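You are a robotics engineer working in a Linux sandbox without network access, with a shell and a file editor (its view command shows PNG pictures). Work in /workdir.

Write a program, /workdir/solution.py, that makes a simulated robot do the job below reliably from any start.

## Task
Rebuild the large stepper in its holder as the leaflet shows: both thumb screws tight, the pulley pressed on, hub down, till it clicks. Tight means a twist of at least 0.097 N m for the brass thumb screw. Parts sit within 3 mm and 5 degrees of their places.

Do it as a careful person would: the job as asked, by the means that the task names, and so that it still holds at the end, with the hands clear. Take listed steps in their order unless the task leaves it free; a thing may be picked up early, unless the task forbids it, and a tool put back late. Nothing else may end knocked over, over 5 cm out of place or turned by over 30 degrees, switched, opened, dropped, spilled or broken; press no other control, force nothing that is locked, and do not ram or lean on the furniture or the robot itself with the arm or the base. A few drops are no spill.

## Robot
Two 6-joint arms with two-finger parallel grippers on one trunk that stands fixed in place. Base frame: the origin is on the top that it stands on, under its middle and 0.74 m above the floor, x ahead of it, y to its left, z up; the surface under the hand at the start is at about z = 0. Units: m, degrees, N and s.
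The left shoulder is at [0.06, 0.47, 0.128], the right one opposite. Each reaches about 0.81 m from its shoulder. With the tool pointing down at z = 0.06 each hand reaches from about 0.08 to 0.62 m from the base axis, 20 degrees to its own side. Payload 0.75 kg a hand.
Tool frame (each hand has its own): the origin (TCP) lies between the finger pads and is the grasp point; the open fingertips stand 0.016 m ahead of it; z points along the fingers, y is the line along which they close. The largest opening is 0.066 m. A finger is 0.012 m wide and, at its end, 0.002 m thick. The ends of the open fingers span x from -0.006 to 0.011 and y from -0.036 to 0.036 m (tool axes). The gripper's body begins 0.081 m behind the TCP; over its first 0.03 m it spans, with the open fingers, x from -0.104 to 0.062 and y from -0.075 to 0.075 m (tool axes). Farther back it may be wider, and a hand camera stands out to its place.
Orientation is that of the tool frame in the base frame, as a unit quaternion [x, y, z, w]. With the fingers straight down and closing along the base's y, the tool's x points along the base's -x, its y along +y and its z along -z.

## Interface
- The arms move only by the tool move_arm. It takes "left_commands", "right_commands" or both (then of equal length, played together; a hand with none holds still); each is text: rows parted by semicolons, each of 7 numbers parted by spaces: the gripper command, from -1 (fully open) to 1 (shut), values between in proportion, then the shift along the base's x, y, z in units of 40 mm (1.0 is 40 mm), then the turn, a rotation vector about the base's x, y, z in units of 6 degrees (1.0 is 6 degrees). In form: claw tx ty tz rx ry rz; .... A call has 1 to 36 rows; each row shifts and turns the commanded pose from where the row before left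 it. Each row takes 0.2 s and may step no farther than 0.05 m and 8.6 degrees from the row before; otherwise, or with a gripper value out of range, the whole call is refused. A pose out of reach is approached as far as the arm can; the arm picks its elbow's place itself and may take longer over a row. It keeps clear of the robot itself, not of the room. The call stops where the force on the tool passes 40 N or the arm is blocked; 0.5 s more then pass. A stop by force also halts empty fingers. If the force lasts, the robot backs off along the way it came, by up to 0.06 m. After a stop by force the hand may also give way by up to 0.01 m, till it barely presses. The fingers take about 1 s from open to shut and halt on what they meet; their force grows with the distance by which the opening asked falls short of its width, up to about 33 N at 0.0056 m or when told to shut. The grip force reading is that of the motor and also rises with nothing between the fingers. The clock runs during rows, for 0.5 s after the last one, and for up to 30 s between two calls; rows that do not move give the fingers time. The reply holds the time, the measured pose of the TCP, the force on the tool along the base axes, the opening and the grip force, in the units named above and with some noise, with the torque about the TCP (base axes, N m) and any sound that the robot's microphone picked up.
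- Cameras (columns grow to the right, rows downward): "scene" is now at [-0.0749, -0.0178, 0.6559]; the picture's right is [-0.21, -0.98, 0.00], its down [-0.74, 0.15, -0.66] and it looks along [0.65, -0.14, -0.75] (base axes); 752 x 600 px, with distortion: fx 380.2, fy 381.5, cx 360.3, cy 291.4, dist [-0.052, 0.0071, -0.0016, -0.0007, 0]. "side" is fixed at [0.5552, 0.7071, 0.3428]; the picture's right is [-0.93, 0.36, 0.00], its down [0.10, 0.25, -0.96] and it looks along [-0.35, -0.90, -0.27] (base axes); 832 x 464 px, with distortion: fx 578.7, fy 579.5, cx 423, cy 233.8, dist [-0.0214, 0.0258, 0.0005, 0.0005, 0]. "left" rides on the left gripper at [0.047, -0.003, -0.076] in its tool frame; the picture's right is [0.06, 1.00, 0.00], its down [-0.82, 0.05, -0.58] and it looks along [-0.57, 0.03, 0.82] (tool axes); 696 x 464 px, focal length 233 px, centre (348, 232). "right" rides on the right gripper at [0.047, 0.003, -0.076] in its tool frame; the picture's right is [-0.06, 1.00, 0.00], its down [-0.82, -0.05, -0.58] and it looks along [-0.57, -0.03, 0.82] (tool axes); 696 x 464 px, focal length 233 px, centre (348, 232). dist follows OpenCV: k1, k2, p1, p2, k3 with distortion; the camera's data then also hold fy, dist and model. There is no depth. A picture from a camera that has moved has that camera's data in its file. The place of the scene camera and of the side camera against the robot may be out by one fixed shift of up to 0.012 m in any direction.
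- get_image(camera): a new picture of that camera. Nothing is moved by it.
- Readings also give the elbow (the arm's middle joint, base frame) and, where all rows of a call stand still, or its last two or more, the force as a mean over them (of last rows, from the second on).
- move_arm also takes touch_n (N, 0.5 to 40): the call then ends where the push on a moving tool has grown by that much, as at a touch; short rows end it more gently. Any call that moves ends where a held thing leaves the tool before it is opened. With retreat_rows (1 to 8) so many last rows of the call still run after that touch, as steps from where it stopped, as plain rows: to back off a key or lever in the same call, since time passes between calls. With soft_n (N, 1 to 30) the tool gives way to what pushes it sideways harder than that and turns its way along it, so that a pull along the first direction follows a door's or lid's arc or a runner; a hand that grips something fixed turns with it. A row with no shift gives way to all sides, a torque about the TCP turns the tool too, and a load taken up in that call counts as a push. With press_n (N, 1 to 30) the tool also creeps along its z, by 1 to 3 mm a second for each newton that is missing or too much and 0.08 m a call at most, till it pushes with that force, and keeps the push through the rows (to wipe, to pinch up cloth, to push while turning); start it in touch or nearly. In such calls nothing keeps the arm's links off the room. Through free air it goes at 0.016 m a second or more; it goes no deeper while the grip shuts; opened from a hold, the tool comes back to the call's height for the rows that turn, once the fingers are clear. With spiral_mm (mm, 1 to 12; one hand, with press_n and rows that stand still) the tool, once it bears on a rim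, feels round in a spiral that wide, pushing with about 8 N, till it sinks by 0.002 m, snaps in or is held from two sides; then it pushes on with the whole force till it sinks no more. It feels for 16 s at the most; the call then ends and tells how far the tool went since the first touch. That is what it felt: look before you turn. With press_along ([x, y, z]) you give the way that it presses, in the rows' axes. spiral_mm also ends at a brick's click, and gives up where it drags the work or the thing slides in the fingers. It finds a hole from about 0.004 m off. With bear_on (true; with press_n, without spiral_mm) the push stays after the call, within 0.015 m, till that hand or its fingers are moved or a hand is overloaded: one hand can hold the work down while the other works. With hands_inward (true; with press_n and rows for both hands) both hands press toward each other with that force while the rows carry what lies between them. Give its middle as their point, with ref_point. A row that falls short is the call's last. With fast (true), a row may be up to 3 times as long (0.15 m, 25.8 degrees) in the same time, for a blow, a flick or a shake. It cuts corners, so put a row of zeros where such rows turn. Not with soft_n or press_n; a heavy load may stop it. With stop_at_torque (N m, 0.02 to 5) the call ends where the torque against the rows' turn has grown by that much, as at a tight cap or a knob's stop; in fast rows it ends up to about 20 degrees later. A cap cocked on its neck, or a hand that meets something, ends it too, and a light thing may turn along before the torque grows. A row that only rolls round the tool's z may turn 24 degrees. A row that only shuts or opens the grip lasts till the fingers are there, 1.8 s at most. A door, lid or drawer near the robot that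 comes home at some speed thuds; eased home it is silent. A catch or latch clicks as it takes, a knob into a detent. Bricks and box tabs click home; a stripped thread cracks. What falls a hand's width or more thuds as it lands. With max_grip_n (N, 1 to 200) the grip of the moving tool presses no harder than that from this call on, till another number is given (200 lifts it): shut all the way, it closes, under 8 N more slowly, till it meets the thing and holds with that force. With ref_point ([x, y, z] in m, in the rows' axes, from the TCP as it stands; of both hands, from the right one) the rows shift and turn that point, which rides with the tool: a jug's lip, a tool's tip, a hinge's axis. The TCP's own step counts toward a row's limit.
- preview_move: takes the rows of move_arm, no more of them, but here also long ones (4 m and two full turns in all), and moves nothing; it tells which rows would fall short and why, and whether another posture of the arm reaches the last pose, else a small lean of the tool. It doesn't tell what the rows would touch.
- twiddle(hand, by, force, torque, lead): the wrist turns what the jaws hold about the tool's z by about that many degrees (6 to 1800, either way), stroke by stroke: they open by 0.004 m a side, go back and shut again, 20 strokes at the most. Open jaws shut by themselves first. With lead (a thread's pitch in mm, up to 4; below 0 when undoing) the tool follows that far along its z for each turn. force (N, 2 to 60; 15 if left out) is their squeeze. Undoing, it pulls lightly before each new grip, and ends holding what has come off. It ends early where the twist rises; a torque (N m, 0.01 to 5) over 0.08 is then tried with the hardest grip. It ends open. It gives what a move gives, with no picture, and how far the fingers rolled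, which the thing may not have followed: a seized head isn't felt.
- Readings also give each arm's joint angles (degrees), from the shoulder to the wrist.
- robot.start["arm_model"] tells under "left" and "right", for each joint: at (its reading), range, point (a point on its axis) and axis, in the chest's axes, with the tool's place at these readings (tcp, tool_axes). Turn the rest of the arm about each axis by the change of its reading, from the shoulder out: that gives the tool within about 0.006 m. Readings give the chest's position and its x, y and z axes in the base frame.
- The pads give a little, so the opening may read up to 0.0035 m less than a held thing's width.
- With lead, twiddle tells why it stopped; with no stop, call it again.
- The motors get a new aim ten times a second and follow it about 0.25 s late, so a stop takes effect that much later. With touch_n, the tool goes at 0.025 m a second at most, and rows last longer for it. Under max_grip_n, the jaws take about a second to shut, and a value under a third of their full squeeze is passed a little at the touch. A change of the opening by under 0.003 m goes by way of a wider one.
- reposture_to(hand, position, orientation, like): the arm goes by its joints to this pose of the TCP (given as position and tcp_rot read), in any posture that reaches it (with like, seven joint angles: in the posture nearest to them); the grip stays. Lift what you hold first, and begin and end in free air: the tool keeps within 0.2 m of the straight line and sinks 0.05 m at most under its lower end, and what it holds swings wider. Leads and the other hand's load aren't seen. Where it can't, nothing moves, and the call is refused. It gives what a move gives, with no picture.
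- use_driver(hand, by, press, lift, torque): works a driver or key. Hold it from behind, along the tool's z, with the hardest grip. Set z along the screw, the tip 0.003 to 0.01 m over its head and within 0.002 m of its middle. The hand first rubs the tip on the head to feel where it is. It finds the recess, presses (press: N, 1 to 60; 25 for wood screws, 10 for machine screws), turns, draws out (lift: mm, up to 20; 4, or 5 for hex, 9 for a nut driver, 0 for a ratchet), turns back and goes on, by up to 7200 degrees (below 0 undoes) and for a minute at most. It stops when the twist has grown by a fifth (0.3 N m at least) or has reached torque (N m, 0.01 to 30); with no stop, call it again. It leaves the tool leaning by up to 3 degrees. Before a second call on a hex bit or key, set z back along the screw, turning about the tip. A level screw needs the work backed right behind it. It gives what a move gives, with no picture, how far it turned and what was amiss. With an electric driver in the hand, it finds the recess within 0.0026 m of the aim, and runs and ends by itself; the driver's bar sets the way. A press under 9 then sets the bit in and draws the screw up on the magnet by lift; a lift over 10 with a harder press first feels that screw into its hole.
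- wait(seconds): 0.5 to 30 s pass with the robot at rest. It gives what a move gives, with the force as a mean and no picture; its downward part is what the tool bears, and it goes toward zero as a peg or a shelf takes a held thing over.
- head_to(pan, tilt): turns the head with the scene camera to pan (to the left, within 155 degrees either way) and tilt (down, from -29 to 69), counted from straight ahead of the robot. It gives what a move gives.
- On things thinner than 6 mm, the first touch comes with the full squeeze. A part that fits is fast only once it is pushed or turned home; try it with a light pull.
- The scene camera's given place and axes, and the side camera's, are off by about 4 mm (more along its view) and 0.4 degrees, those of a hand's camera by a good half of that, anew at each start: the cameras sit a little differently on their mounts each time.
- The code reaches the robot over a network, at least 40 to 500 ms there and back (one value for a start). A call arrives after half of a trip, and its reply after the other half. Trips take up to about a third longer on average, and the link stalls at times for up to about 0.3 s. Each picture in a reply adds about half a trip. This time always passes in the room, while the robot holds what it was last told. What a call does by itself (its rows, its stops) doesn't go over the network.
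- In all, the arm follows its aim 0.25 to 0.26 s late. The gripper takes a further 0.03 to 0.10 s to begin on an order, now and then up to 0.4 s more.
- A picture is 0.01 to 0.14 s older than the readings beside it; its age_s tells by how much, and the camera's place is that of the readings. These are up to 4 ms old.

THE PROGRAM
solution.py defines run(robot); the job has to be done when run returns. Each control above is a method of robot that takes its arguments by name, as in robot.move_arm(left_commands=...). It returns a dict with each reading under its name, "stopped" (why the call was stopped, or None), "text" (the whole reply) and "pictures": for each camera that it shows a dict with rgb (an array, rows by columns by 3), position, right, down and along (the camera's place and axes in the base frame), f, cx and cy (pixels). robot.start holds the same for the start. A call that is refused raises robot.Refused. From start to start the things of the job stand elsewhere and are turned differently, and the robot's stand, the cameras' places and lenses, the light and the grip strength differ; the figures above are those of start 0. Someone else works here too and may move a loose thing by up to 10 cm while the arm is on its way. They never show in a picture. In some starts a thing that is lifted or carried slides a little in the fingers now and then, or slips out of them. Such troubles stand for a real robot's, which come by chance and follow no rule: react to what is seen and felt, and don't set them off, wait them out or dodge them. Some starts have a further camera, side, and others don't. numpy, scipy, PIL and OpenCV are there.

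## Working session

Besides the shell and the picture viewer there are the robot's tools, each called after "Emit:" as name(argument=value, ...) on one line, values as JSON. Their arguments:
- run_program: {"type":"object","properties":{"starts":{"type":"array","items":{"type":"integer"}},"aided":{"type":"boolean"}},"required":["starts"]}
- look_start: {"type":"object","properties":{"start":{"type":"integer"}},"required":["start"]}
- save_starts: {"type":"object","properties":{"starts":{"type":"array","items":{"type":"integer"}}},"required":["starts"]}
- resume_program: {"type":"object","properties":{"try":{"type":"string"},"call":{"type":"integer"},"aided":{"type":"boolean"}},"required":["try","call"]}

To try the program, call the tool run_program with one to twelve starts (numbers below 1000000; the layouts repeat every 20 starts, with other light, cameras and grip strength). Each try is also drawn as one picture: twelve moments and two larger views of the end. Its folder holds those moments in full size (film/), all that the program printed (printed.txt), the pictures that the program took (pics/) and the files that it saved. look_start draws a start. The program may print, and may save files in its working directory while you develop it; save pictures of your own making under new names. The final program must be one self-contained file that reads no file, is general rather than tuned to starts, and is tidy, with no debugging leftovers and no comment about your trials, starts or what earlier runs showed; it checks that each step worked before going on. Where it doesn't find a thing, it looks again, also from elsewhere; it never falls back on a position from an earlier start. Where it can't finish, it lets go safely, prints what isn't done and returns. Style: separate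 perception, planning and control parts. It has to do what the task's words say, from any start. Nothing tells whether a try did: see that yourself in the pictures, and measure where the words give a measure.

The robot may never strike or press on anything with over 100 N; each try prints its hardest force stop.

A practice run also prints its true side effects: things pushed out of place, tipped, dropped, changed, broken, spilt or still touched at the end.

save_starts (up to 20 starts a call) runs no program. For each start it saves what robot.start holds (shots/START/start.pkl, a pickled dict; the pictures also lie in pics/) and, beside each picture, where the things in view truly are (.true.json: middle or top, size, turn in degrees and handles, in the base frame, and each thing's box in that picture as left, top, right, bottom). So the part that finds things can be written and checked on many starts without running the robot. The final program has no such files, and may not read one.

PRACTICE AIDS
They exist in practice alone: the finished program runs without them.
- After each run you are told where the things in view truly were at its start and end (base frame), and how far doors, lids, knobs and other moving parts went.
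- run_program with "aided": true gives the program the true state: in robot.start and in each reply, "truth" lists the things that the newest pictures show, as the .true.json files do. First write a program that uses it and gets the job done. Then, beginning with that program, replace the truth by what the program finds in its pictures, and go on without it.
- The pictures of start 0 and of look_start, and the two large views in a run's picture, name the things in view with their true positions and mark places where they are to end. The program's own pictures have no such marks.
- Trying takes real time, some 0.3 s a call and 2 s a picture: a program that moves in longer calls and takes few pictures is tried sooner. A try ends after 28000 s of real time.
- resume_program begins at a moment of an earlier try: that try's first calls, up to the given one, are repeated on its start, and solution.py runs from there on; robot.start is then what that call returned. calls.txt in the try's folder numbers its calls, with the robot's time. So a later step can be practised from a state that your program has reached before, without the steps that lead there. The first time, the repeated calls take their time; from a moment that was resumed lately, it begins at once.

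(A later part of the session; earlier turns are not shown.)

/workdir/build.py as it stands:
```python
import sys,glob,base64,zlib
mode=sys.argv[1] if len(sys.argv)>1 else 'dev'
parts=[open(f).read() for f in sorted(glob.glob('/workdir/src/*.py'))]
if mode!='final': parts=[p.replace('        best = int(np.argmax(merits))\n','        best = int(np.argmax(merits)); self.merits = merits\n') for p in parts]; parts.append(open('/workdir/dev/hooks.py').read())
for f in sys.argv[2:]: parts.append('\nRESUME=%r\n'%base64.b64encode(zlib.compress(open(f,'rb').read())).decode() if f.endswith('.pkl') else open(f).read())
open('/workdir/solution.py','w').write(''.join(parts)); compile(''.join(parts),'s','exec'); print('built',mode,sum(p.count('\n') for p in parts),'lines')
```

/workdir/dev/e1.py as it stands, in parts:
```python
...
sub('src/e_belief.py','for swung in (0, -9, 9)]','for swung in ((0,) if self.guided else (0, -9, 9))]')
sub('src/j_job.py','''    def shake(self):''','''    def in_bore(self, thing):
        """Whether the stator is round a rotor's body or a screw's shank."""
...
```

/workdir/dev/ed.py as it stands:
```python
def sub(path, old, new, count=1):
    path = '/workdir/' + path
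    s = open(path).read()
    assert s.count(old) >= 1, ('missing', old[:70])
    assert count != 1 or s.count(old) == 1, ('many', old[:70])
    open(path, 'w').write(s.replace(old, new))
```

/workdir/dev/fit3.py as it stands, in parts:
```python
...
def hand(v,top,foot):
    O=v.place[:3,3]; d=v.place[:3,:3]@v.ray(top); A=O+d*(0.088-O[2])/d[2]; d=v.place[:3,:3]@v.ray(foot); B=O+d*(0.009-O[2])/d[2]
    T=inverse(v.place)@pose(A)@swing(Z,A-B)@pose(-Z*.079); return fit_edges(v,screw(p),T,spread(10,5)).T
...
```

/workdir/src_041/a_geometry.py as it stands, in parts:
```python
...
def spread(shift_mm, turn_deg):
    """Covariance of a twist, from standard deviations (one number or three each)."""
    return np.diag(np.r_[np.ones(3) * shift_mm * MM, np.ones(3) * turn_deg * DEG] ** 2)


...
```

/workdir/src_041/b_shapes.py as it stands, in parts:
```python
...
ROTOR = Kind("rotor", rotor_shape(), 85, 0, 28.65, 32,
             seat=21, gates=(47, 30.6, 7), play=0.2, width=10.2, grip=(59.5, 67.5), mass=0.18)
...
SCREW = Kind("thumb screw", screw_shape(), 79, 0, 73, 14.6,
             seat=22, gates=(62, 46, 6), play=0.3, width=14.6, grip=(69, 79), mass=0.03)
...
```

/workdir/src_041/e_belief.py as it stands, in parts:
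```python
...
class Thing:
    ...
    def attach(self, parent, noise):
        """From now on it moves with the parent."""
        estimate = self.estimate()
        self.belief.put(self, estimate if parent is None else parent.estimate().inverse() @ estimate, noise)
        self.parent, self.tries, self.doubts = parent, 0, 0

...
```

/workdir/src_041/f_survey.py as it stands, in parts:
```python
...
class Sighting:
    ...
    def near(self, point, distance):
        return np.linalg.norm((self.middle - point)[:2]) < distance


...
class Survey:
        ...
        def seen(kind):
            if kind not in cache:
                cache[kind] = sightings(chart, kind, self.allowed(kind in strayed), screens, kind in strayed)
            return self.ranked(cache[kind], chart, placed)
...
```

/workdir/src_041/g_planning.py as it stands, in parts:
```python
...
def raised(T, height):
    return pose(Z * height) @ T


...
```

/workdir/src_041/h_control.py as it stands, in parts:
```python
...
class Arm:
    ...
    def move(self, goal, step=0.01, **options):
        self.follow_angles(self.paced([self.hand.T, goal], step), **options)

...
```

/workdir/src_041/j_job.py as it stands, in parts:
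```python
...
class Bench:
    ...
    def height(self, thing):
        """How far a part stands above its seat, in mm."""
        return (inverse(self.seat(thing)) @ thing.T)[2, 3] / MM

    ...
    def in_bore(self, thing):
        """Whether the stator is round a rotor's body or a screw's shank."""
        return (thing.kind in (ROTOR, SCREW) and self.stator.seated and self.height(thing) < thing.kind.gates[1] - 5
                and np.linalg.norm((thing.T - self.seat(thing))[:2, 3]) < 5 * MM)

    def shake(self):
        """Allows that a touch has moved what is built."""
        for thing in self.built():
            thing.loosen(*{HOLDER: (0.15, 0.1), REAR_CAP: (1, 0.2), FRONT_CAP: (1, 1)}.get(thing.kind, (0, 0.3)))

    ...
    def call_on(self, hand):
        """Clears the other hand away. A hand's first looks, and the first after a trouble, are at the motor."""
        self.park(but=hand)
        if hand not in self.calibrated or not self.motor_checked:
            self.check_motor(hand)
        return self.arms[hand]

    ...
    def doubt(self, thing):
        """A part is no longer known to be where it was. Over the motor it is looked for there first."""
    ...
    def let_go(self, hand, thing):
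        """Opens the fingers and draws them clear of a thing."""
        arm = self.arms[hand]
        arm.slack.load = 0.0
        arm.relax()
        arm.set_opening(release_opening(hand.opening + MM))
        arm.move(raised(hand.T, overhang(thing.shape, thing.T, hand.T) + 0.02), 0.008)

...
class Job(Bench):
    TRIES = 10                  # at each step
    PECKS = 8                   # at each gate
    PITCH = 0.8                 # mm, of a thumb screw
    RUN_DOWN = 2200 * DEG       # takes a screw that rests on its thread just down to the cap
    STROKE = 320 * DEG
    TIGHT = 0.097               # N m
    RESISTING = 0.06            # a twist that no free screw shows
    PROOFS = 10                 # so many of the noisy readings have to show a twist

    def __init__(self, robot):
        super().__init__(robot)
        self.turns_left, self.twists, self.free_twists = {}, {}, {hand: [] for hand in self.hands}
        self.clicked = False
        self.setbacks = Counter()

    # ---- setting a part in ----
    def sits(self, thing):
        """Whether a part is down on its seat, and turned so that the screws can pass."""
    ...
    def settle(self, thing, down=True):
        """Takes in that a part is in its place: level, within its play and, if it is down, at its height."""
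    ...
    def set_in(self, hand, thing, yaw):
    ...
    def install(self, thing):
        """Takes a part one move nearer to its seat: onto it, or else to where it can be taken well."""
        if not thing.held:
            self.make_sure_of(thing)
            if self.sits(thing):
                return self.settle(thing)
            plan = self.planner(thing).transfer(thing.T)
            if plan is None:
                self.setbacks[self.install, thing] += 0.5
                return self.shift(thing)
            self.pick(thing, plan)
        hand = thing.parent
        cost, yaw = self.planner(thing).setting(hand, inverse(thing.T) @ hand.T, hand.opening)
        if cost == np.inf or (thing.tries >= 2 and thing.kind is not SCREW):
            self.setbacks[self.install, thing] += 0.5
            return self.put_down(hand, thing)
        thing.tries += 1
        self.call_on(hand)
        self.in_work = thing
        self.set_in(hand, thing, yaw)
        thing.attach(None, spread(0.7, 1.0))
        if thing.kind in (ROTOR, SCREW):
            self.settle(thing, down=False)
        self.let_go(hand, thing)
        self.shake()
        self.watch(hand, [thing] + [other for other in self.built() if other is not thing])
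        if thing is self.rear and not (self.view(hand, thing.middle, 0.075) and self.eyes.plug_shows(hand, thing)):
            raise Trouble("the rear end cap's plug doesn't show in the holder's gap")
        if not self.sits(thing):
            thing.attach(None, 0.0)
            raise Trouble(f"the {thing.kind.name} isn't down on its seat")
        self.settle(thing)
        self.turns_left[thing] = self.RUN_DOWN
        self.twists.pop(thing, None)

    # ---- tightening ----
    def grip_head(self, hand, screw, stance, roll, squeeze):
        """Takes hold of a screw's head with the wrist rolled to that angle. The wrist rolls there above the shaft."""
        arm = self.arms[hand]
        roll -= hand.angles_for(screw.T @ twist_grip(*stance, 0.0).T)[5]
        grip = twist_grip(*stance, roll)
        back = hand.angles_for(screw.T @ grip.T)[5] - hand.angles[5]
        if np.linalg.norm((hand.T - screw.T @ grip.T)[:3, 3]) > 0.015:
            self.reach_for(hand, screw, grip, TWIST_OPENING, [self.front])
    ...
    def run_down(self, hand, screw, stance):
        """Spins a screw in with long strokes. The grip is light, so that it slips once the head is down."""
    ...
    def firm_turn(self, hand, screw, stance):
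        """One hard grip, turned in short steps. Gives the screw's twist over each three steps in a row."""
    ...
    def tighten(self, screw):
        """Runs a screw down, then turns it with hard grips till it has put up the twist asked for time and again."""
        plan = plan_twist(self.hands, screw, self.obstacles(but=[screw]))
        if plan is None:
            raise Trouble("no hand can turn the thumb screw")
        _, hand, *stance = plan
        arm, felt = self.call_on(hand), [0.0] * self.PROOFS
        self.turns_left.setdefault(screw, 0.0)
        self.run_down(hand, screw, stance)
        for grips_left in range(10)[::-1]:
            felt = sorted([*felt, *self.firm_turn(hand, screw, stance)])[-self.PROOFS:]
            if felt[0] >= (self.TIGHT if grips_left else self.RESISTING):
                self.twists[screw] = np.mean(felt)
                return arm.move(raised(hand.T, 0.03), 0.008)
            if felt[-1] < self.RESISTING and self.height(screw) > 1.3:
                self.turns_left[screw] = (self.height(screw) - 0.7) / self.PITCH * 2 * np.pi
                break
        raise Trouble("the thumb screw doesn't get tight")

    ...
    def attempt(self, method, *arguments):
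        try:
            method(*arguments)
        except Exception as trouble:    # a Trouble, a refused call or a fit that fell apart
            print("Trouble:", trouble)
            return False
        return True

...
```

```bash
cd /workdir; awk '/^\[15[89]|^\[1[6-9][0-9]/' runs/042_start844/trace.txt | grep -vE " move | miss " | cut -c1-200 | head -90; grep -n "gates" src/b_shapes.py | head -20; sed -n '/^class Survey/,$p' src/f_survey.py
```

```text
[158  276]    r thumb screw   sup 0.86 vis  43 sur 2.9 ok  d[-6.6 -1.   0.8 -0.9  5.4 -0.1] seat[-1.9  2.4 20.1 -1.5 -2.5 -0. ]
[158  276]    r front end cap sup 0.74 vis 142 sur 4.3 ok  d[-0.9  1.8  0.9 -0.3  0.2  1.5] seat[-1.1  1.8  0.8 -0.3  0.2  3.5]
[158  276]    r rotor         sup 0.70 vis  37 sur 2.0 ok  d[ 0.1  0.3 -0.1 -0.2  0.1 -0. ] seat[ 0.   0.3 -0.4 -0.2 -0.   0. ]
[158  276]    r stator        sup 0.63 vis  30 sur 1.1 ok  d[ 0.2  0.   0.  -0.1 -0.2  0.1] seat[ 0.2 -0.1  0.1 -0.2 -0.2  0.3]
[158  276]    r rear end cap  sup 0.97 vis  30 sur 1.7 ok  d[ 0.1 -1.5  0.  -0.1 -0.  -0.3] seat[ 0.8 -1.   0.1 -0.1  0.1 -0.6]
[158  276]    r holder        sup 0.79 vis  48 sur 3.8 ok  d[ 0.8 -1.1 -0.2 -0.1 -0.1 -0.1]
[158  276] LOWER thumb screw to [ 1.3 -0.3  1. ] got [-0.3  1.3 19.4 -1.4 -2.9  0. ]
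[158  276] SETTLE thumb screw [ 2.3 -0.8 20.4 -2.1 -3.7  0. ]
[158  276] == let_go ['thumb screw']
[162  281]    r thumb screw   sup 0.42 vis  41 sur 3.1 BAD d[ 1.4 -1.5 -3.7  0.3  0.  -1.3] seat[ 0.2 -0.9 16.5  0.2 -0.1 -0. ]
[162  281]    r front end cap sup 0.80 vis 140 sur 2.3 ok  d[ 0.9 -0.7 -0.5  0.1  0.1 -1.5] seat[ 0.6 -0.5 -0.6  0.   0.1  1.7]
[162  281]    r rotor         sup 0.76 vis  34 sur 0.7 ok  d[-0.  -0.1 -0.1  0.1  0.1 -0. ] seat[-0.2  0.  -0.3  0.1 -0.1 -0. ]
[162  281]    r stator        sup 0.76 vis   7 sur 1.9 BAD d[-0.4 -0.   0.   0.  -0.1  0.7] seat[-0.4 -0.1  0.1  0.  -0.1  1.2]
[162  281]    r holder        sup 0.89 vis  32 sur 1.5 ok  d[-0.   0.6  0.2  0.2  0.   0.1]
[162  281] TROUBLE the thumb screw isn't where it should be
[162  281] == recover []
[165  289] SURVEY pulley [241. -18.  14.] tilt 0 yaw 0 score 0.89 guises 0
[165  289] SURVEY thumb screw [ 453. -205.   77.] tilt 0 yaw 0 score 0.75 guises 1
[165  289] HEAD 0 leaflet (array([0.53, 0.03]), 0) places 166 clutter 3
[165  289] == review ['holder']
[167  294]    l holder        sup 0.89 vis 102 sur 0.7 ok  d[ 0.3  0.2 -0.5  0.1 -0.2  0. ]
[167  294] ROCKED False [ 0.3 -0.2  0.1 -0.1  0.1 -0.4]
[167  294] == check_motor []
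[169  299]    l holder        sup 0.85 vis  93 sur 0.9 ok  d[-0.  -0.4 -0.6 -0.1 -0.1  0.1]
[169  299]    l rear end cap  sup 0.82 vis  39 sur 2.1 ok  d[-0.7  0.2 -0.1 -0.  -0.1  0.3] seat[-0.4 -0.   0.  -0.1 -0.  -0.1]
[169  299]    l stator        sup 0.75 vis  17 sur 1.3 ok  d[-0.1  0.   0.  -0.   0.2  0.6] seat[-0.1 -0.1  0.1 -0.1  0.1  1.1]
[169  299]    l rotor         sup 0.76 vis  21 sur 0.5 ok  d[ 0.1  0.   0.1 -0.1  0.1 -0. ] seat[-0.1  0.1 -0.2 -0.  -0.1 -0. ]
[169  299]    l front end cap sup 0.84 vis 132 sur 1.7 ok  d[ 0.4 -0.  -0.3 -0.   0.3 -0.2] seat[ 0.1  0.  -0.3 -0.1  0.3  1.2]
[169  299]    l thumb screw   sup 0.36 vis  25 sur 0.6 BAD d[ 0.1 -0.1  0.1  0.1  0.1 -0. ] seat[-1.1  0.6 20.4  0.1 -0.   0. ]
[171  304]    l holder        sup 0.84 vis  99 sur 0.8 ok  d[-0.4 -0.2  0.6 -0.   0.   0.1]
[171  304]    l rear end cap  sup 0.77 vis  33 sur 0.7 ok  d[-0.2 -0.  -0.  -0.  -0.  -0.1] seat[-0.3 -0.2  0.1 -0.1  0.  -0.2]
[171  304]    l stator        sup 0.82 vis  22 sur 0.4 ok  d[ 0.   0.  -0.   0.1  0.   0.1] seat[ 0.  -0.   0.1  0.1 -0.   0.9]
[171  304]    l rotor         sup 0.75 vis  25 sur 0.8 ok  d[-0.  -0.  -0.1  0.2 -0.   0. ] seat[-0.1  0.1 -0.4  0.2 -0.2  0. ]
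[171  304]    l front end cap sup 0.78 vis 140 sur 0.9 ok  d[ 0.2  0.  -0.1 -0.1  0.  -0.1] seat[-0.   0.1 -0.2 -0.1  0.   1.1]
[171  304]    l thumb screw   sup 0.27 vis  30 sur 0.4 BAD d[ 0.1 -0.   0.4 -0.   0.1 -0. ] seat[-1.1  0.7 20.7 -0.1 -0.   0. ]
[173  308]    l holder        sup 0.85 vis  90 sur 0.5 ok  d[-0.1 -0.  -0.2  0.1 -0.   0. ]
[173  308]    l rear end cap  sup 0.82 vis  33 sur 1.1 ok  d[-0.3 -0.  -0.1 -0.   0.   0. ] seat[-0.5 -0.1  0.  -0.1  0.1 -0.1]
[173  308]    l stator        sup 0.78 vis  36 sur 0.7 ok  d[-0.   0.1  0.  -0.   0.1  0.2] seat[-0.  -0.   0.1 -0.   0.   1.1]
[173  308]    l rotor         sup 0.77 vis  28 sur 0.5 ok  d[-0.   0.  -0.1  0.  -0.1  0. ] seat[-0.1  0.1 -0.3  0.1 -0.2  0. ]
[173  308]    l front end cap sup 0.78 vis 145 sur 1.0 ok  d[ 0.1  0.1 -0.2 -0.2  0.  -0. ] seat[-0.1  0.2 -0.3 -0.2  0.   1. ]
[173  308]    l thumb screw   sup 0.38 vis  33 sur 0.6 BAD d[-0.1  0.1 -0.4 -0.1 -0.1  0. ] seat[-1.3  0.8 19.9 -0.1 -0.2 -0. ]
[173  308] == doubt ['thumb screw']
[173  308] TROUBLE the thumb screw has left its place
[173  308] == recover []
[176  316] SURVEY pulley [242. -18.  14.] tilt 0 yaw 0 score 0.90 guises 0
[176  316] SURVEY thumb screw [ 453. -206.   77.] tilt 0 yaw 0 score 0.73 guises 1
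[176  316] HEAD 0 leaflet (array([0.53, 0.03]), 0) places 166 clutter 3
[176  316] == review ['holder']
[178  321]    l holder        sup 0.89 vis 103 sur 0.5 ok  d[ 0.1  0.1 -0.4  0.1 -0.  -0. ]
[178  321] ROCKED False [-0.3 -0.1  0.1 -0.1  0.1 -0.1]
[178  321] == check_motor []
[180  325]    l holder        sup 0.85 vis  98 sur 1.0 ok  d[ 0.1 -0.5 -0.7 -0.1 -0.2  0.1]
[180  325]    l rear end cap  sup 0.85 vis  37 sur 0.9 ok  d[-0.2  0.1 -0.1 -0.  -0.1  0. ] seat[-0.4 -0.   0.  -0.1 -0.  -0. ]
[180  325]    l stator        sup 0.76 vis  18 sur 0.8 ok  d[-0.1  0.   0.1 -0.   0.1  0.2] seat[-0.1 -0.   0.2 -0.1  0.1  1.2]
[180  325]    l rotor         sup 0.74 vis  22 sur 0.6 ok  d[ 0.1  0.   0.1 -0.   0.1 -0. ] seat[-0.   0.1 -0.2  0.1 -0.   0. ]
[180  325]    l front end cap sup 0.81 vis 137 sur 1.8 ok  d[ 0.3 -0.1 -0.3  0.   0.3 -0.2] seat[ 0.2 -0.  -0.3 -0.   0.3  0.8]
[180  325] == install ['thumb screw']
[181  330] == inspect ['thumb screw']
[183  334]    r thumb screw   sup 0.84 vis  29 sur 1.1 ok  d[-4.8  2.3  6.9  0.3 -0.1 -0. ]
[183  334] IDENT thumb screw True True [ 448. -204.   84.] tilt 0 yaw -0 
[183  334] PICK thumb screw right at [ 448. -204.   11.] tilt 0 slant 30/30 cost 1.21 [ 48.  18.  97. -38.  57.  80.]
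[185  339]    r thumb screw   sup 0.76 vis  78 sur 0.7 ok  d[-0.3 -0.5 -0.6 -0.3 -0.  -0. ]
[187  342]    r thumb screw   sup 0.73 vis  88 sur 1.1 ok  d[-0.3 -0.6 -0.4 -0.1  0.1  0. ]
[189  344]    r thumb screw   sup 0.78 vis  96 sur 0.4 ok  d[ 0.1 -0.1 -0.1 -0.1  0.1 -0. ]
[192  348]    r thumb screw   sup 0.84 vis  61 sur 0.7 ok  d[ 0.9  0.1 -0.5  0.7 -0.4  0. ]
[192  348] == set_in ['thumb screw']
[194  355]    r thumb screw   sup 0.89 vis  70 sur 1.0 ok  d[-0.5  0.1 -0.  -0.1  0.2  0. ] seat[-0.4  1.2 84.6  0.8  0.2 -0. ]
[194  355]    r front end cap sup 0.78 vis 132 sur 0.4 ok  d[ 0.1 -0.1 -0.2  0.  -0.1 -0.2] seat[ 0.  -0.  -0.2 -0.1 -0.   0.8]
[194  355]    r rotor         sup 0.80 vis  25 sur 0.6 ok  d[-0.   0.1 -0.1 -0.1  0.1 -0. ] seat[-0.1  0.2 -0.3  0.  -0.1 -0. ]
[194  355]    r stator        sup 0.86 vis  19 sur 0.8 ok  d[-0.   0.2  0.1  0.2 -0.   0.2] seat[ 0.   0.1  0.2  0.1 -0.   1.2]
[194  355]    r holder        sup 0.80 vis  53 sur 1.1 ok  d[ 0.  -0.3  0.2 -0.1  0.1 -0. ]
[196  358]    r thumb screw   sup 0.80 vis  69 sur 1.6 ok  d[-3.3  0.2  0.1  0.2  2.7  0. ] seat[-4.3  1.9 84.3  1.5 -0.6 -0. ]
[196  358]    r front end cap sup 0.79 vis 138 sur 0.7 ok  d[ 0.2  0.  -0.  -0.   0.  -0.2] seat[ 0.1  0.1 -0.1 -0.1  0.1  0.7]
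[196  358]    r rotor         sup 0.81 vis  28 sur 0.2 ok  d[-0.1 -0.  -0.  -0.   0.   0. ] seat[-0.2  0.1 -0.3  0.  -0.1  0. ]
[196  358]    r stator        sup 0.87 vis  15 sur 1.0 ok  d[-0.   0.2  0.1  0.1 -0.   0.2] seat[-0.   0.1  0.1  0.  -0.1  1.3]
[196  358]    r holder        sup 0.79 vis  43 sur 0.8 ok  d[ 0.  -0.2  0.1 -0.   0.   0. ]
[198  361]    r thumb screw   sup 0.78 vis  69 sur 0.8 ok  d[-0.2 -0.1 -0.1 -0.   0.2  0. ] seat[-4.5  1.8 84.2  1.   1.6 -0. ]
[198  361]    r front end cap sup 0.79 vis 137 sur 0.4 ok  d[ 0.2  0.1 -0.1  0.   0.  -0.1] seat[ 0.1  0.1 -0.2 -0.1  0.   0.7]
[198  361]    r rotor         sup 0.78 vis  28 sur 0.3 ok  d[-0.   0.  -0.1  0.   0.1  0. ] seat[-0.1  0.1 -0.3  0.1 -0.1 -0. ]
[198  361]    r stator        sup 0.85 vis  12 sur 1.3 BAD d[-0.1  0.3  0.1  0.1 -0.1  0.2] seat[-0.1  0.2  0.2  0.1 -0.1  1.4]
[198  361]    r holder        sup 0.82 vis  42 sur 0.6 ok  d[ 0.1 -0.1  0.2 -0.   0.  -0. ]
246:    gates: tuple = ()       # the heights over its seat at which it has to enter something
287:                seat=12, gates=(4.8,), play=0.7, width=MOTOR_WIDTH, grip=(7.5, 16), mass=0.09)
289:              seat=28, gates=(2.5,), play=0.2, width=MOTOR_WIDTH, grip=(24, 40), mass=0.48)
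291:             seat=21, gates=(47, 30.6, 7), play=0.2, width=10.2, grip=(59.5, 67.5), mass=0.18)
293:                 seat=65.5, gates=(40.5, 12, 2.5), play=0.2, width=MOTOR_WIDTH, grip=(8, 18), mass=0.09)
295:             seat=22, gates=(62, 46, 6), play=0.3, width=14.6, grip=(69, 79), mass=0.03)
297:              seat=88.4, gates=(17.8,), play=0.1, width=21.6, grip=(4, 18.6), mass=0.02)
class Survey:
    """Finds roughly where the loose things are, in pictures of the whole table."""
    SURE, LIKELY = 0.62, 0.35       # the scores that replace a belief, and that start one
    ORDER = (HOLDER, STATOR, REAR_CAP, FRONT_CAP, PULLEY, SCREW, ROTOR)

    def __init__(self, robot, belief, things):
        self.robot, self.belief, self.things = robot, belief, things
        self.leaflet, self.places, self.clutter, self.refuted = None, [], [], []
        self.pan, self.first_charts = None, {}
        belief.put("head", np.eye(4), spread(7, 0.4))     # the scene camera's error

    def allowed(self, beside_trunk=False):
        """The cells of a chart that the arms can work at."""
        x, y, _ = np.moveaxis(Chart.GRID, -1, 0)
        return (((x > 0.08) | beside_trunk) & (x < 0.62) & (np.abs(y) < 0.43) & (np.hypot(x, y) > 0.08)
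                & (np.hypot(x - 0.06, np.abs(y) - 0.47) > 0.15) & (self.leaflet.clearance(Chart.GRID) > 0))

    def from_head(self, pan):
        """One picture of the scene camera. It has to show the leaflet, which bounds the work."""
        if pan != self.pan:
            self.robot.head_to(pan=pan, tilt=58)
            self.belief.loosen("head", spread(1.5, 0.1))
            self.pan = pan
        view = View(self.robot.get_image(camera="scene")["pictures"]["scene"])
        camera = self.belief.exact(view.place) @ self.belief.get("head")
        chart = Chart(view, camera.T)
        self.leaflet = self.leaflet or chart.leaflet()
        if self.leaflet:
            self.places, self.clutter = chart.free_places(self.allowed()), chart.clutter()
            self.search(chart, camera, [], self.first_charts.get(pan))
            self.first_charts.setdefault(pan, chart)

    def from_hand(self, view, hand):
        chart, fingers = Chart(view, hand.camera().T), fingers_shape(hand.opening)
        chart.explain(fingers, hand.T, PAINTS)
        self.search(chart, hand.camera(), [(fingers, chart.to_camera @ hand.T, 0.8 * MM)])

    def refute(self, thing):
        """A close look didn't show the thing where it was believed to be."""
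        self.refuted.append((thing.kind, thing.middle))
        thing.lose()

    def search(self, chart, camera, screens, earlier=None):
        """Goes through the things, the known and the plain ones first. Each explains its part of the picture."""
        def explain(thing):
            paints = [name for _, names, _ in COATS[thing.kind] for name in names] + list(DULL) * (thing.kind is not PULLEY)
            chart.explain(thing.shape, thing.T, RUDDY if thing.kind is HOLDER and strayed else paints)
            placed.append(thing)

        def seen(kind):
            if kind not in cache:
                cache[kind] = sightings(chart, kind, self.allowed(kind in strayed), screens, kind in strayed)
            return self.ranked(cache[kind], chart, placed)
        placed, cache = [], {}
        sought = sorted((thing for thing in self.things if not (thing.identified or thing.parent)),
                        key=lambda thing: (thing.kind is not HOLDER and not thing.found, self.ORDER.index(thing.kind)))
        strayed = [thing.kind for thing in sought if thing.strayed and not thing.found]
        for thing in self.things:
            if thing not in sought:
                explain(thing)
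        for thing in sought:
            if earlier and thing.strayed and not thing.found:
                chart.fade_unchanged(earlier)
                earlier = None
            found = seen(thing.kind)
            if thing.kind is REAR_CAP and any(other.kind is FRONT_CAP and other not in placed for other in sought):
                alike = seen(FRONT_CAP)
                found.sort(key=lambda mine: -mine.score - max([other.score for other in alike if not other.near(mine.middle, 0.04)],
                                                              default=0.0))
            if found and found[0].score > (self.SURE if thing.found else self.LIKELY):
                self.take(thing, found, camera)
            if thing.found:
                explain(thing)

    def ranked(self, found, chart, placed):
        """Those of the sightings whose place is still free, the likeliest first."""
        for sighting in found:
            letdowns = sum(kind is sighting.kind and sighting.near(point, 0.015) for kind, point in self.refuted)
            sighting.score = sighting.support * chart.coat(sighting.kind, sighting.T) * 0.75 ** letdowns
        return sorted((sighting for sighting in found
                       if not any(sighting.near(other.middle, 0.35 * (other.kind.girth + sighting.kind.girth) * MM)
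                                  for other in placed if not (other.kind is HOLDER or other.held))),
                      key=lambda sighting: -sighting.score)

    def take(self, thing, found, camera):
        """Believes the first sighting. For a round part, those of its other ways to rest there are kept as guises."""
        kind, best, T = thing.kind, found[0], found[0].T
        lying = tilt_of(T) > 45 * DEG
        prior = kind.on_table(best.middle, np.arctan2(T[1, 2], T[0, 2]) if lying else yaw_of(T), lying * np.pi / 2)
        thing.shape = best.shape
        thing.set_loose(prior, kind.resting_doubt(prior, 60, 30 if kind.symmetry or lying else 0.1))
        sight = unit(T[:3, :3].T @ (best.middle - camera.T[:3, 3]))
        error = spread(1.5, 1.0 if kind is HOLDER else (8, 8, 3) if kind.symmetry else (4, 4, 90))
        error[:3, :3] += np.outer(sight, sight) * (40 * MM) ** 2
        middle = pose(Z * kind.waist * MM)
        self.belief.update(camera.inverse() @ thing.estimate() @ middle, inverse(camera.T) @ T @ middle, np.linalg.inv(error))
        others = [best]
        for other in found if not kind.symmetry else ():
            distinct = all(angle_between(other.T[:3, 2], known.T[:3, 2]) > 30 * DEG for known in others)
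            if distinct and other.near(best.middle, kind.height * MM) and other.score > 0.6 * best.score:
                others.append(other)
        thing.guises = [(other.shape, inverse(T) @ other.T) for other in others[1:4]]
```

```bash
cd /workdir; sed -n '/^class Sighting/,/^def /p' src/f_survey.py; sed -n '/^@dataclass/,/^class Survey/p' src/f_survey.py | head -60; cat dev/ed.py; cat dev/x_inj.py
```

```text
class Sighting:
    kind: Kind
    shape: Shape
    T: np.ndarray
    support: float          # by the picture's edges
    score: float = 0.0      # with its paints and earlier disappointments weighed in

    @property
    def middle(self):
        return self.kind.middle(self.T)

    def near(self, point, distance):
        return np.linalg.norm((self.middle - point)[:2]) < distance


def sightings(chart, kind, allowed, screens, strayed):
@dataclass
class Leaflet:
    """The leaflet leans back from its foot. T lies in the middle of the foot, with x pointing back."""
    T: np.ndarray
    WIDTH, LEAN = 0.43, 36 * DEG

    def clearance(self, points):
        behind, aside, height = np.moveaxis(carry(inverse(self.T), points), -1, 0)
        return np.maximum(height * np.sin(self.LEAN) - behind * np.cos(self.LEAN), np.abs(aside) - self.WIDTH / 2 - 0.02)


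class Chart:
    """The paints in a picture, which can be looked up at any place over the table."""
    CELL = 3 * MM
    GRID = np.stack(np.meshgrid(np.arange(-0.048, 0.68, CELL), np.arange(-0.46, 0.46, CELL), 0.0, indexing="ij"), axis=-1)[:, :, 0]

    def __init__(self, view, camera):
        self.view, self.to_camera = view, inverse(camera)
        red, green, blue = np.moveaxis(np.log(cv2.GaussianBlur(view.rgb, (0, 0), 0.7) + 8), 2, 0)
        tones = np.dstack([(red + green + blue) / 3, red - blue, green - (red + blue) / 2])
        pixels = self.pixels(self.GRID[36:176:2, 20:-20:2])
        top = view.sample(tones, pixels)[view.holds(pixels)]
        top = top[top[:, 0] > np.percentile(top[:, 0], 90) - 0.6]
        tones -= np.median(top[top[:, 1] < np.percentile(top[:, 1], 15) + 0.07], axis=0)
        odds = {name: (1 + (((tones - np.float32(mean)) / np.float32(deviation)) ** 2).sum(axis=2) / 6) ** -4.5
                for name, (mean, deviation) in PAINTS.items()}
        total = sum(odds.values()) + 1e-6
        self.tones, self.paints = tones, {name: value / total for name, value in odds.items()}

    def pixels(self, points):
        return self.view.project(carry(self.to_camera, points))

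    def share(self, paints, points):
        """How much of these paints shows at a grid of points."""
        pixels = self.pixels(points)
        return sum(self.view.sample(self.paints[name], pixels) for name in paints) * self.view.holds(pixels, 0)

    def coat(self, kind, T):
        """How well the paints fit a kind at that pose, from 0 to 1."""
        return np.prod([min(1.0, self.share(paints, carry(T, points)[None]).mean() / usual) ** 0.5
                        for points, paints, usual in COATS[kind]])

    def explain(self, shape, T, paints):
        """Fades a thing's paints where it stands, so that they aren't taken for something else."""
        covered = np.zeros(self.view.size[::-1], np.uint8)
        for corners in shape.skin:
            outline = np.round(np.clip(self.pixels(carry(T, corners)), -4000, 4000)).astype(np.int32)
            cv2.fillConvexPoly(covered, cv2.convexHull(outline), 1)
        for name in set(paints):
            self.paints[name][cv2.dilate(covered, np.ones((3, 3))) > 0] *= 0.3

    def fade_unchanged(self, earlier):
        """Fades all paints where an earlier chart of the same view looks the same."""
        near = np.ones((3, 3))
        change = np.maximum(self.tones - cv2.dilate(earlier.tones, near), cv2.erode(earlier.tones, near) - self.tones).max(axis=2)
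        changed = cv2.dilate(np.clip(change / 0.1 - 0.6, 0, 1), np.ones((5, 5)))
        for paint in self.paints.values():
            paint *= 0.35 + 0.65 * changed

    def spots(self, kind, height, allowed):
def sub(path, old, new, count=1):
    path = '/workdir/' + path
    s = open(path).read()
    assert s.count(old) >= 1, ('missing', old[:70])
    assert count != 1 or s.count(old) == 1, ('many', old[:70])
    open(path, 'w').write(s.replace(old, new))

# dev only: opens the fingers in mid-air once for some parts, to practise getting over a drop
_NAMES = {HOLDER: 'motor holder', REAR_CAP: 'rear end cap', STATOR: 'wound stator', ROTOR: 'toothed rotor', FRONT_CAP: 'front end cap', SCREW: 'brass thumb screw', PULLEY: 'blue belt pulley'}
_X = {}
def _truth(thing):
    return [(np.round(np.array(t['centre']) * 1e3).tolist(), t['tilt']) for t in REC.truth.get(_NAMES[thing.kind], [])]
_set_in = Job.set_in
def _x_set_in(job, hand, thing, yaw):
    if not _X:
        rng = _X['rng'] = np.random.default_rng(int(job.robot.start['pictures']['scene']['rgb'].sum()) % 100000)
        _X['v'] = [[job.rear, job.front][rng.integers(2)], [job.rotor, job.screws[rng.integers(2)]][rng.integers(2)]] + [job.pulley] * (rng.random() < .6)
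    if thing not in _X['v']: return _set_in(job, hand, thing, yaw)
    _X['v'].remove(thing); rng = _X['rng']; hold = inverse(thing.T) @ hand.T; arm = job.arms[hand]
    goal = job.seat(thing) @ pose(Z * (thing.kind.gates[0] + ARRIVAL) * MM) @ turn(Z * yaw) @ hold; lo = 0.25
    if (thing.kind.symmetry or thing.kind is PULLEY) and rng.random() < 0.65:
        opts = []
        for _ in range(400):
            T = pose((rng.uniform(.24, .42), rng.uniform(-.2, .2), .15)) @ tool_pose(rng.uniform(0, 6.28), rng.uniform(-1, 1) * 1.2) @ turn(Z * rng.uniform(0, 6.28))
            if np.linalg.norm((T - job.holder.T)[:2, 3]) > .11 and strain(hand, T) < 3 and job.survey.leaflet.clearance(carry(T, np.vstack(gripper_points(.066)))).min() > .02: opts.append((tilt_of(T @ inverse(hold)), T))
        if opts: goal = max(opts, key=lambda o: o[0])[1]; lo = 0.85
    def cut(rows, **o):
        k = int(len(rows) * rng.uniform(lo, 0.9)); rows = rows[:k + 2]
        for a in range(0, len(rows), 36):
            text = "; ".join(" ".join(f"{v:.5f}" for v in (arm.claw if a + i < k else -1, *row)) for i, row in enumerate(rows[a:a + 36]))
            arm.note(job.robot.move_arm(**{hand.name + "_commands": text}))
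        arm.aim = arm.aim; arm.guess_aim(); raise Trouble('X dropped the ' + thing.kind.name)
    arm.play = cut
    try: job.travel(hand, goal)
    finally: del arm.play
Job.set_in = _x_set_in
hook(Eyes, 'identify', after=lambda r, eyes, hand, thing, margin: say('   TRUE', _truth(thing)))
hook(Bench, 'put_down', after=lambda r, job, hand, thing: say('   TRUE', _truth(thing)))
```

```bash
cd /workdir/dev; cat > e043.py <<'EOF'
from ed import sub
sub('src/f_survey.py', '''            found = seen(thing.kind)
''', '''            twins = [other for other in sought if other.kind is thing.kind and other is not thing and other.found]
            found = [sighting for sighting in seen(thing.kind) if not any(sighting.near(twin.middle, 0.012) for twin in twins)]
''')
sub('src/j_job.py', '''        self.set_in(hand, thing, yaw)
        thing.attach(None, spread(0.7, 1.0))
        if thing.kind in (ROTOR, SCREW):
            self.settle(thing, down=False)
        self.let_go(hand, thing)
        self.shake()
''', '''        self.turns_left[thing] = self.RUN_DOWN
        self.twists.pop(thing, None)
        self.set_in(hand, thing, yaw)
        thing.attach(None, spread(0.7, 1.0))
        if thing.kind in (ROTOR, SCREW):
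            self.settle(thing, down=False)
        self.let_go(hand, thing)
        self.shake()
        if self.in_bore(thing) and self.height(thing) > 10:     # it was bound in the fingers and may have sunk since
            return self.doubt(thing)
''')
sub('src/j_job.py', '''        self.settle(thing)
        self.turns_left[thing] = self.RUN_DOWN
        self.twists.pop(thing, None)
''', '''        self.settle(thing)
''')
sub('src/j_job.py', '''        for grips_left in range(10)[::-1]:
            felt = sorted([*felt, *self.firm_turn(hand, screw, stance)])[-self.PROOFS:]
            if felt[0] >= (self.TIGHT if grips_left else self.RESISTING):
                self.twists[screw] = np.mean(felt)
                return arm.move(raised(hand.T, 0.03), 0.008)
            if felt[-1] < self.RESISTING and self.height(screw) > 1.3:
                self.turns_left[screw] = (self.height(screw) - 0.7) / self.PITCH * 2 * np.pi
                break
''', '''        for _ in range(2 * self.GRIPS):
            felt = sorted([*felt, *self.firm_turn(hand, screw, stance)])[-self.PROOFS:]
            resisted += felt[-1] >= self.RESISTING
            if felt[0] >= (self.TIGHT if resisted < self.GRIPS else self.RESISTING):
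                self.twists[screw] = np.mean(felt)
                return arm.move(raised(hand.T, 0.03), 0.008)
            if not resisted and self.height(screw) > 2.2:
                self.turns_left[screw] = (self.height(screw) - 1.2) / self.PITCH * 2 * np.pi
                self.run_down(hand, screw, stance)
''')
sub('src/j_job.py', '''        arm, felt = self.call_on(hand), [0.0] * self.PROOFS
''', '''        arm, felt, resisted = self.call_on(hand), [0.0] * self.PROOFS, 0
''')
sub('src/j_job.py', '''    PROOFS = 10                 # so many of the noisy readings have to show a twist
''', '''    PROOFS = 10                 # so many of the noisy readings have to show a twist
    GRIPS = 10                  # hard ones on a screw that resists
''')
EOF
python e043.py; cd ..; ls runs/042_start844/check*; sed -n '/^\[ *33[0-9]\|^\[ *49[0-4]/p' runs/042_start844/trace.txt | grep -E "ROLL|thumb" | cut -c1-170 | head -20; grep -n "^ *1[2-9][0-9]\b" runs/042_start844/calls.txt | head -5
```

```text
runs/042_start844/check000.pkl
runs/042_start844/check004.pkl
runs/042_start844/check033.pkl
runs/042_start844/check056.pkl
runs/042_start844/check091.pkl
runs/042_start844/check122.pkl
runs/042_start844/check162.pkl
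runs/042_start844/check165.pkl
runs/042_start844/check173.pkl
runs/042_start844/check176.pkl
runs/042_start844/check180.pkl
runs/042_start844/check218.pkl
runs/042_start844/check222.pkl
runs/042_start844/check226.pkl
runs/042_start844/check237.pkl
runs/042_start844/check270.pkl
runs/042_start844/check275.pkl
runs/042_start844/check279.pkl
runs/042_start844/check281.pkl
runs/042_start844/check286.pkl
runs/042_start844/check289.pkl
runs/042_start844/check293.pkl
runs/042_start844/check313.pkl
runs/042_start844/check342.pkl
runs/042_start844/check372.pkl
runs/042_start844/check375.pkl
runs/042_start844/check379.pkl
runs/042_start844/check494.pkl
runs/042_start844/check497.pkl
runs/042_start844/check501.pkl
runs/042_start844/check510.pkl
runs/042_start844/check514.pkl
runs/042_start844/check518.pkl
runs/042_start844/check569.pkl
runs/042_start844/check722.pkl
runs/042_start844/check745.pkl
runs/042_start844/check749.pkl
[330  643]    l thumb screw   sup 0.91 vis  27 sur 0.1 ok  d[ 0.  0. -0.  0. -0. -0.] seat[-0.8  0.1 57.7  0.1  0.   0. ]
[330  643]    l thumb screw   sup 0.91 vis  25 sur 0.3 ok  d[-0.   0.1  0.2  0.  -0.   0.1] seat[ 0.1 -0.1  5.5  0.3 -0.   0. ]
[330  643] LOWER thumb screw to [ 0. -0. 56.] got [-0.7 -0.1 57.5  0.  -0.  -0. ]
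[332  645]    l thumb screw   sup 0.93 vis  27 sur 0.3 ok  d[ 0.1  0.1 -0.   0.  -0.  -0. ] seat[-0.7 -0.2 53.5  0.2 -0.2  0. ]
[332  645]    l thumb screw   sup 0.87 vis  25 sur 0.2 ok  d[ 0.1 -0.1  0.1  0.  -0.  -0.1] seat[ 0.1 -0.4  5.5  0.3 -0.  -0. ]
[332  645] LOWER thumb screw to [ 0.  0. 51.] got [-0.7  0.  53.5  0.2 -0.2  0. ]
[334  648]    l thumb screw   sup 0.81 vis  26 sur 0.1 ok  d[-0.  0.  0.  0. -0. -0.] seat[ 0.2  0.3 40.8  0.1 -0.3  0. ]
[334  648]    l thumb screw   sup 0.86 vis  26 sur 0.8 ok  d[ 0.2  0.2  0.4  0.  -0.1  0. ] seat[ 0.3 -0.1  6.   0.3 -0.  -0. ]
[334  648] LOWER thumb screw to [ 0.  -0.1 38. ] got [ 0.1  0.  40.6  0.1 -0.2 -0. ]
[336  652]    l thumb screw   sup 0.86 vis  25 sur 0.1 ok  d[-0.  0. -0.  0. -0. -0.] seat[ 0.1 -0.1 21.9  0.1 -0.3 -0. ]
[336  652]    l thumb screw   sup 0.87 vis  29 sur 0.4 ok  d[ 0.2 -0.2  0.2  0.  -0.1 -0.2] seat[ 0.3 -0.5  6.   0.3 -0.1 -0. ]
[336  652] LOWER thumb screw to [-0.  0. 20.] got [-0.  -0.1 21.9  0.1 -0.3  0. ]
[338  655]    l thumb screw   sup 0.93 vis  25 sur 0.2 ok  d[ 0.1  0.  -0.  -0.  -0.  -0. ] seat[ 0.2  0.6  5.3  0.4 -0.4 -0. ]
[338  655]    l thumb screw   sup 0.84 vis  38 sur 1.1 ok  d[ 0.2 -0.6  0.1  0.2 -0.1 -0.6] seat[ 0.3 -0.9  6.   0.5 -0.1  0. ]
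[338  655] LOWER thumb screw to [0.1 0.2 1. ] got [ 0.3  0.8  5.4  0.2 -0.4  0. ]
[338  655] SETTLE thumb screw [ 0.3  0.6  5.5  0.3 -0.4  0. ]
[338  655] == let_go ['thumb screw']
[490  892] ROLL 5 twist 0.119 lag [ 0.02 -1.47 -0.15  0.15  0.02  0.44] pos [401.7  28.3 107.6] open 13.6 grip 22.2 F [-2.1  2.3  0.1]
[491  894] ROLL 5 twist 0.090 lag [ 0.01 -1.36 -0.3   0.26  0.15  0.34] pos [401.5  28.2 107.8] open 13.6 grip 22.2 F [-2.8  1.1 -0.7]
[492  895] ROLL 5 twist 0.151 lag [ 0.03 -1.37 -0.29  0.27  0.16  0.35] pos [401.5  28.1 107.8] open 13.6 grip 22.2 F [ 1.2 -2.8 -0.3]
120:120 209.4 s move_arm
121:121 211.8 s move_arm
122:122 212.2 s get_image
123:123 217.2 s move_arm
124:124 221.4 s move_arm
```

```bash
cd /workdir/dev; cat > e043b.py <<'EOF'
from ed import sub
sub('src/j_job.py', '''                self.run_down(hand, screw, stance)
        raise''', '''                break
        raise''')
EOF
python e043b.py; cd ..; python build.py dev runs/042_start844/check122.pkl
```

```text
built dev 2592 lines
```

Emit:
resume_program(try="042_start844", call=122, aided=true)

```text
start 844: the program ran to its end; ended at 910 s after 472 calls; force stops 0; side effects: none; picture: runs/043_start844/film.png
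truly, at the start (base frame, m): motor holder middle [0.377, 0.051, 0.009], turned -95.0 degrees; rear end cap middle [0.267, 0.093, 0.009], turned -175.0 degrees; wound stator middle [0.436, 0.324, 0.028], turned -47.0 degrees; toothed rotor middle [0.306, 0.242, 0.052], turned -176.0 degrees; front end cap middle [0.305, -0.093, 0.019], turned -67.0 degrees; brass thumb screw middle [0.444, -0.202, 0.049], turned -101.0 degrees; brass thumb screw middle [0.385, -0.191, 0.049], turned -101.0 degrees; blue belt pulley middle [0.24, -0.019, 0.009], turned -149.0 degrees; large stepper parts board middle [0.353, 0.239, 0.005], turned -94.0 degrees; large stepper parts board middle [0.39, -0.139, 0.022], turned -101.0 degrees; large stepper leaflet middle [0.625, 0.025, 0.133], turned -90.0 degrees; orange t-shirt middle [0.353, 0.592, 0.048], its own corners (two of the hem, then the upper outer ends) [[0.447, 0.601, 0.008], [0.343, 0.573, 0.006], [0.434, 0.721, 0.016], [0.422, 0.533, 0.005]], the middle of its top edge [0.243, 0.625, 0.009], 12% lying open
truly, at the end (base frame, m): motor holder middle [0.377, 0.051, 0.009], turned -95.0 degrees; rear end cap middle [0.374, 0.051, 0.021], turned -96.0 degrees; wound stator middle [0.377, 0.051, 0.048], turned -96.0 degrees; toothed rotor middle [0.377, 0.051, 0.064], turned 162.0 degrees; front end cap middle [0.377, 0.051, 0.076], turned -96.0 degrees; brass thumb screw middle [0.358, 0.075, 0.061], turned -107.0 degrees; brass thumb screw middle [0.396, 0.028, 0.061], turned -110.0 degrees; blue belt pulley middle [0.377, 0.051, 0.097], turned -124.0 degrees; large stepper parts board middle [0.353, 0.239, 0.005], turned -94.0 degrees; large stepper parts board middle [0.389, -0.14, 0.022], turned -101.0 degrees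; orange t-shirt middle [0.353, 0.592, 0.048], its own corners (two of the hem, then the upper outer ends) [[0.447, 0.601, 0.008], [0.343, 0.573, 0.006], [0.434, 0.721, 0.016], [0.422, 0.533, 0.005]], the middle of its top edge [0.243, 0.625, 0.009], 12% lying open; white laundry basket middle [0.455, 0.615, 0.043], turned -90.0 degrees; large stepper leaflet middle [0.625, 0.025, 0.133], turned -90.0 degrees
END left 0 twists [0.115, 0.108] calls 473 robot 910 s real 1498 s cpu 25 s
```

```bash
cd /workdir; grep -E "TROUBLE|FIRM|== (install|tighten|recover|doubt|review)|SETTLE thumb|LOWER thumb|IDENT" runs/043_start844/trace.txt | cut -c1-210
```

```text
[  0  212] == install ['thumb screw']
[  9  235] IDENT thumb screw True True [ 388. -191.   84.] tilt 0 yaw 0 
[ 26  262] LOWER thumb screw to [ 0.1 -0.1 56. ] got [-1.1 -0.4 58.2 -0.3  0.6  0. ]
[ 28  264] LOWER thumb screw to [-0.1  0.2 51.1] got [ 0.5 -1.1 48.9 -0.4  0.1 -0. ]
[ 30  267] LOWER thumb screw to [ 0.3 -0.2 38.1] got [-1.5  0.1 44.2  0.   0.8  0. ]
[ 32  269] LOWER thumb screw to [ 0.4 -0.3 50.1] got [-0.2  0.2 50.  -0.1  0.2 -0. ]
[ 34  272] LOWER thumb screw to [ 0.7 -0.6 38.1] got [-1.7 -0.3 44.7  0.1  0.6 -0. ]
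[ 36  274] LOWER thumb screw to [ 0.   0.3 50.1] got [-0.1 -0.2 50.9  0.   0.  -0. ]
[ 38  276] LOWER thumb screw to [-1.4  1.4 50.1] got [-0.7  0.5 51.8  0.2  0.2  0. ]
[ 40  279] LOWER thumb screw to [-0.2  0.3 38.2] got [-1.2  0.1 42.6  0.   0.3  0. ]
[ 42  283] LOWER thumb screw to [ 0. -0. 20.] got [-0.6 -0.1 23.8  0.4 -0.  -0. ]
[ 44  286] LOWER thumb screw to [0.1 0.  1. ] got [-0.9  0.4  5.3  0.3  0.7 -0. ]
[ 44  286] SETTLE thumb screw [-0.8  0.4  5.4  0.4  0.8  0. ]
[ 48  292] SETTLE thumb screw [ 0.1 -0.   5.5  0.1  0.1 -0. ]
[ 48  292] == install ['thumb screw']
[ 50  297] IDENT thumb screw True True [ 447. -203.   82.] tilt 0 yaw -0 
[ 69  326] LOWER thumb screw to [ 0.2 -0.  56. ] got [-0.1  0.5 57.2  0.1  0.1 -0. ]
[ 71  328] LOWER thumb screw to [ 0.1 -0.2 51. ] got [ 0.1  0.3 51.4  0.1  0.1 -0. ]
[ 73  331] LOWER thumb screw to [ 0.4 -0.3 38. ] got [-0.   0.5 38.8  0.2  0.4  0. ]
[ 75  334] LOWER thumb screw to [-0.1  0.2 20. ] got [-1.   1.  22.8  0.1  0.2  0. ]
[ 77  338] LOWER thumb screw to [ 0.6 -0.2  1. ] got [-0.5 -0.1  5.1  0.2  0.4  0. ]
[ 77  338] SETTLE thumb screw [-0.5 -0.   5.1  0.2  0.4  0. ]
[ 81  343] SETTLE thumb screw [-0.  -0.1  5.   0.1  0.1 -0. ]
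[ 81  343] == tighten ['thumb screw']
[198  527] FIRM [0.07, 0.08, 0.07, 0.06, 0.09, 0.12, 0.13, 0.1, 0.08] free 0.105 height 0.7 tilt 4
[223  554] FIRM [0.06, 0.06, 0.06, 0.05, 0.03, 0.01, 0.02, 0.07, 0.1, 0.1, 0.06, 0.03, 0.02, 0.05] free 0.105 height 1.7 tilt 4
[244  578] FIRM [0.07, 0.04, 0.05, 0.07, 0.09, 0.1, 0.07, 0.05, 0.03, 0.02, 0.07, 0.11, 0.14, 0.1] free 0.105 height 1.0 tilt 4
[265  604] FIRM [0.05, 0.09, 0.13, 0.14, 0.1, 0.06, 0.04, 0.06] free 0.105 height 0.5 tilt 4
[266  606] == tighten ['thumb screw']
[372  773] FIRM [0.06, 0.08, 0.11, 0.12, 0.11, 0.09, 0.08, 0.08, 0.07] free 0.105 height 1.6 tilt 0
[395  798] FIRM [0.1, 0.07, 0.08, 0.05, 0.05, 0.05, 0.07, 0.09, 0.1, 0.08, 0.06, 0.04, 0.04, 0.07] free 0.105 height 1.1 tilt 0
[416  821] FIRM [0.06, 0.02, 0.04, 0.07, 0.1, 0.1, 0.07, 0.05, 0.05, 0.08, 0.12, 0.11, 0.08, 0.07] free 0.105 height 0.9 tilt 0
[441  852] FIRM [0.07, 0.09, 0.11, 0.1, 0.06, 0.02, 0.03, 0.06, 0.08, 0.08, 0.05, 0.03, 0.04, 0.06] free 0.105 height 1.2 tilt 0
[442  854] == install ['pulley']
[444  861] IDENT pulley True True [244. -17.   9.] tilt 2 yaw -0 
[467  898] == review ['holder']
```

```bash
cd /workdir; cat > dev/x_rec.py <<'EOF'

_r = Job.run
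def _rr(job): job.attempt(job.recover); _r(job)
Job.run = _rr
_ns = Job.next_step
def _ns2(job):
    s = _ns(job)
    return None if s and s[0].__name__ == 'tighten' else s
Job.next_step = _ns2
EOF
python build.py dev dev/x_rec.py runs/042_start844/check162.pkl
```

```text
built dev 2601 lines
```

Emit:
resume_program(try="042_start844", call=162, aided=true)

```text
start 844: the program ran to its end; ended at 396 s after 57 calls; force stops 0; side effects: none; picture: runs/044_start844/film.png
truly, at the start (base frame, m): motor holder middle [0.377, 0.051, 0.009], turned -95.0 degrees; rear end cap middle [0.267, 0.093, 0.009], turned -175.0 degrees; wound stator middle [0.436, 0.324, 0.028], turned -47.0 degrees; toothed rotor middle [0.306, 0.242, 0.052], turned -176.0 degrees; front end cap middle [0.305, -0.093, 0.019], turned -67.0 degrees; brass thumb screw middle [0.444, -0.202, 0.049], turned -101.0 degrees; brass thumb screw middle [0.385, -0.191, 0.049], turned -101.0 degrees; blue belt pulley middle [0.24, -0.019, 0.009], turned -149.0 degrees; large stepper parts board middle [0.353, 0.239, 0.005], turned -94.0 degrees; large stepper parts board middle [0.39, -0.139, 0.022], turned -101.0 degrees; large stepper leaflet middle [0.625, 0.025, 0.133], turned -90.0 degrees; orange t-shirt middle [0.353, 0.592, 0.048], its own corners (two of the hem, then the upper outer ends) [[0.447, 0.601, 0.008], [0.343, 0.573, 0.006], [0.434, 0.721, 0.016], [0.422, 0.533, 0.005]], the middle of its top edge [0.243, 0.625, 0.009], 12% lying open
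truly, at the end (base frame, m): motor holder middle [0.377, 0.051, 0.009], turned -95.0 degrees; rear end cap middle [0.374, 0.051, 0.021], turned -94.0 degrees; wound stator middle [0.377, 0.051, 0.048], turned -93.0 degrees; toothed rotor middle [0.377, 0.051, 0.064], turned 164.0 degrees; front end cap middle [0.378, 0.051, 0.076], turned -94.0 degrees; brass thumb screw middle [0.357, 0.074, 0.066], turned -61.0 degrees; brass thumb screw middle [0.397, 0.028, 0.066], turned -53.0 degrees; blue belt pulley middle [0.24, -0.019, 0.009], turned -149.0 degrees; large stepper parts board middle [0.353, 0.239, 0.005], turned -94.0 degrees; large stepper parts board middle [0.389, -0.141, 0.022], turned -101.0 degrees; orange t-shirt middle [0.353, 0.592, 0.048], its own corners (two of the hem, then the upper outer ends) [[0.447, 0.601, 0.008], [0.343, 0.573, 0.006], [0.434, 0.721, 0.016], [0.422, 0.533, 0.005]], the middle of its top edge [0.243, 0.625, 0.009], 12% lying open; white laundry basket middle [0.455, 0.615, 0.043], turned -90.0 degrees; large stepper leaflet middle [0.625, 0.025, 0.133], turned -90.0 degrees
Trouble: the thumb screw has left its place
Not done: tighten the thumb screw.
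Not done: tighten the thumb screw.
Not done: install the pulley.
END left 3 twists [] calls 58 robot 396 s real 179 s cpu 12 s
```

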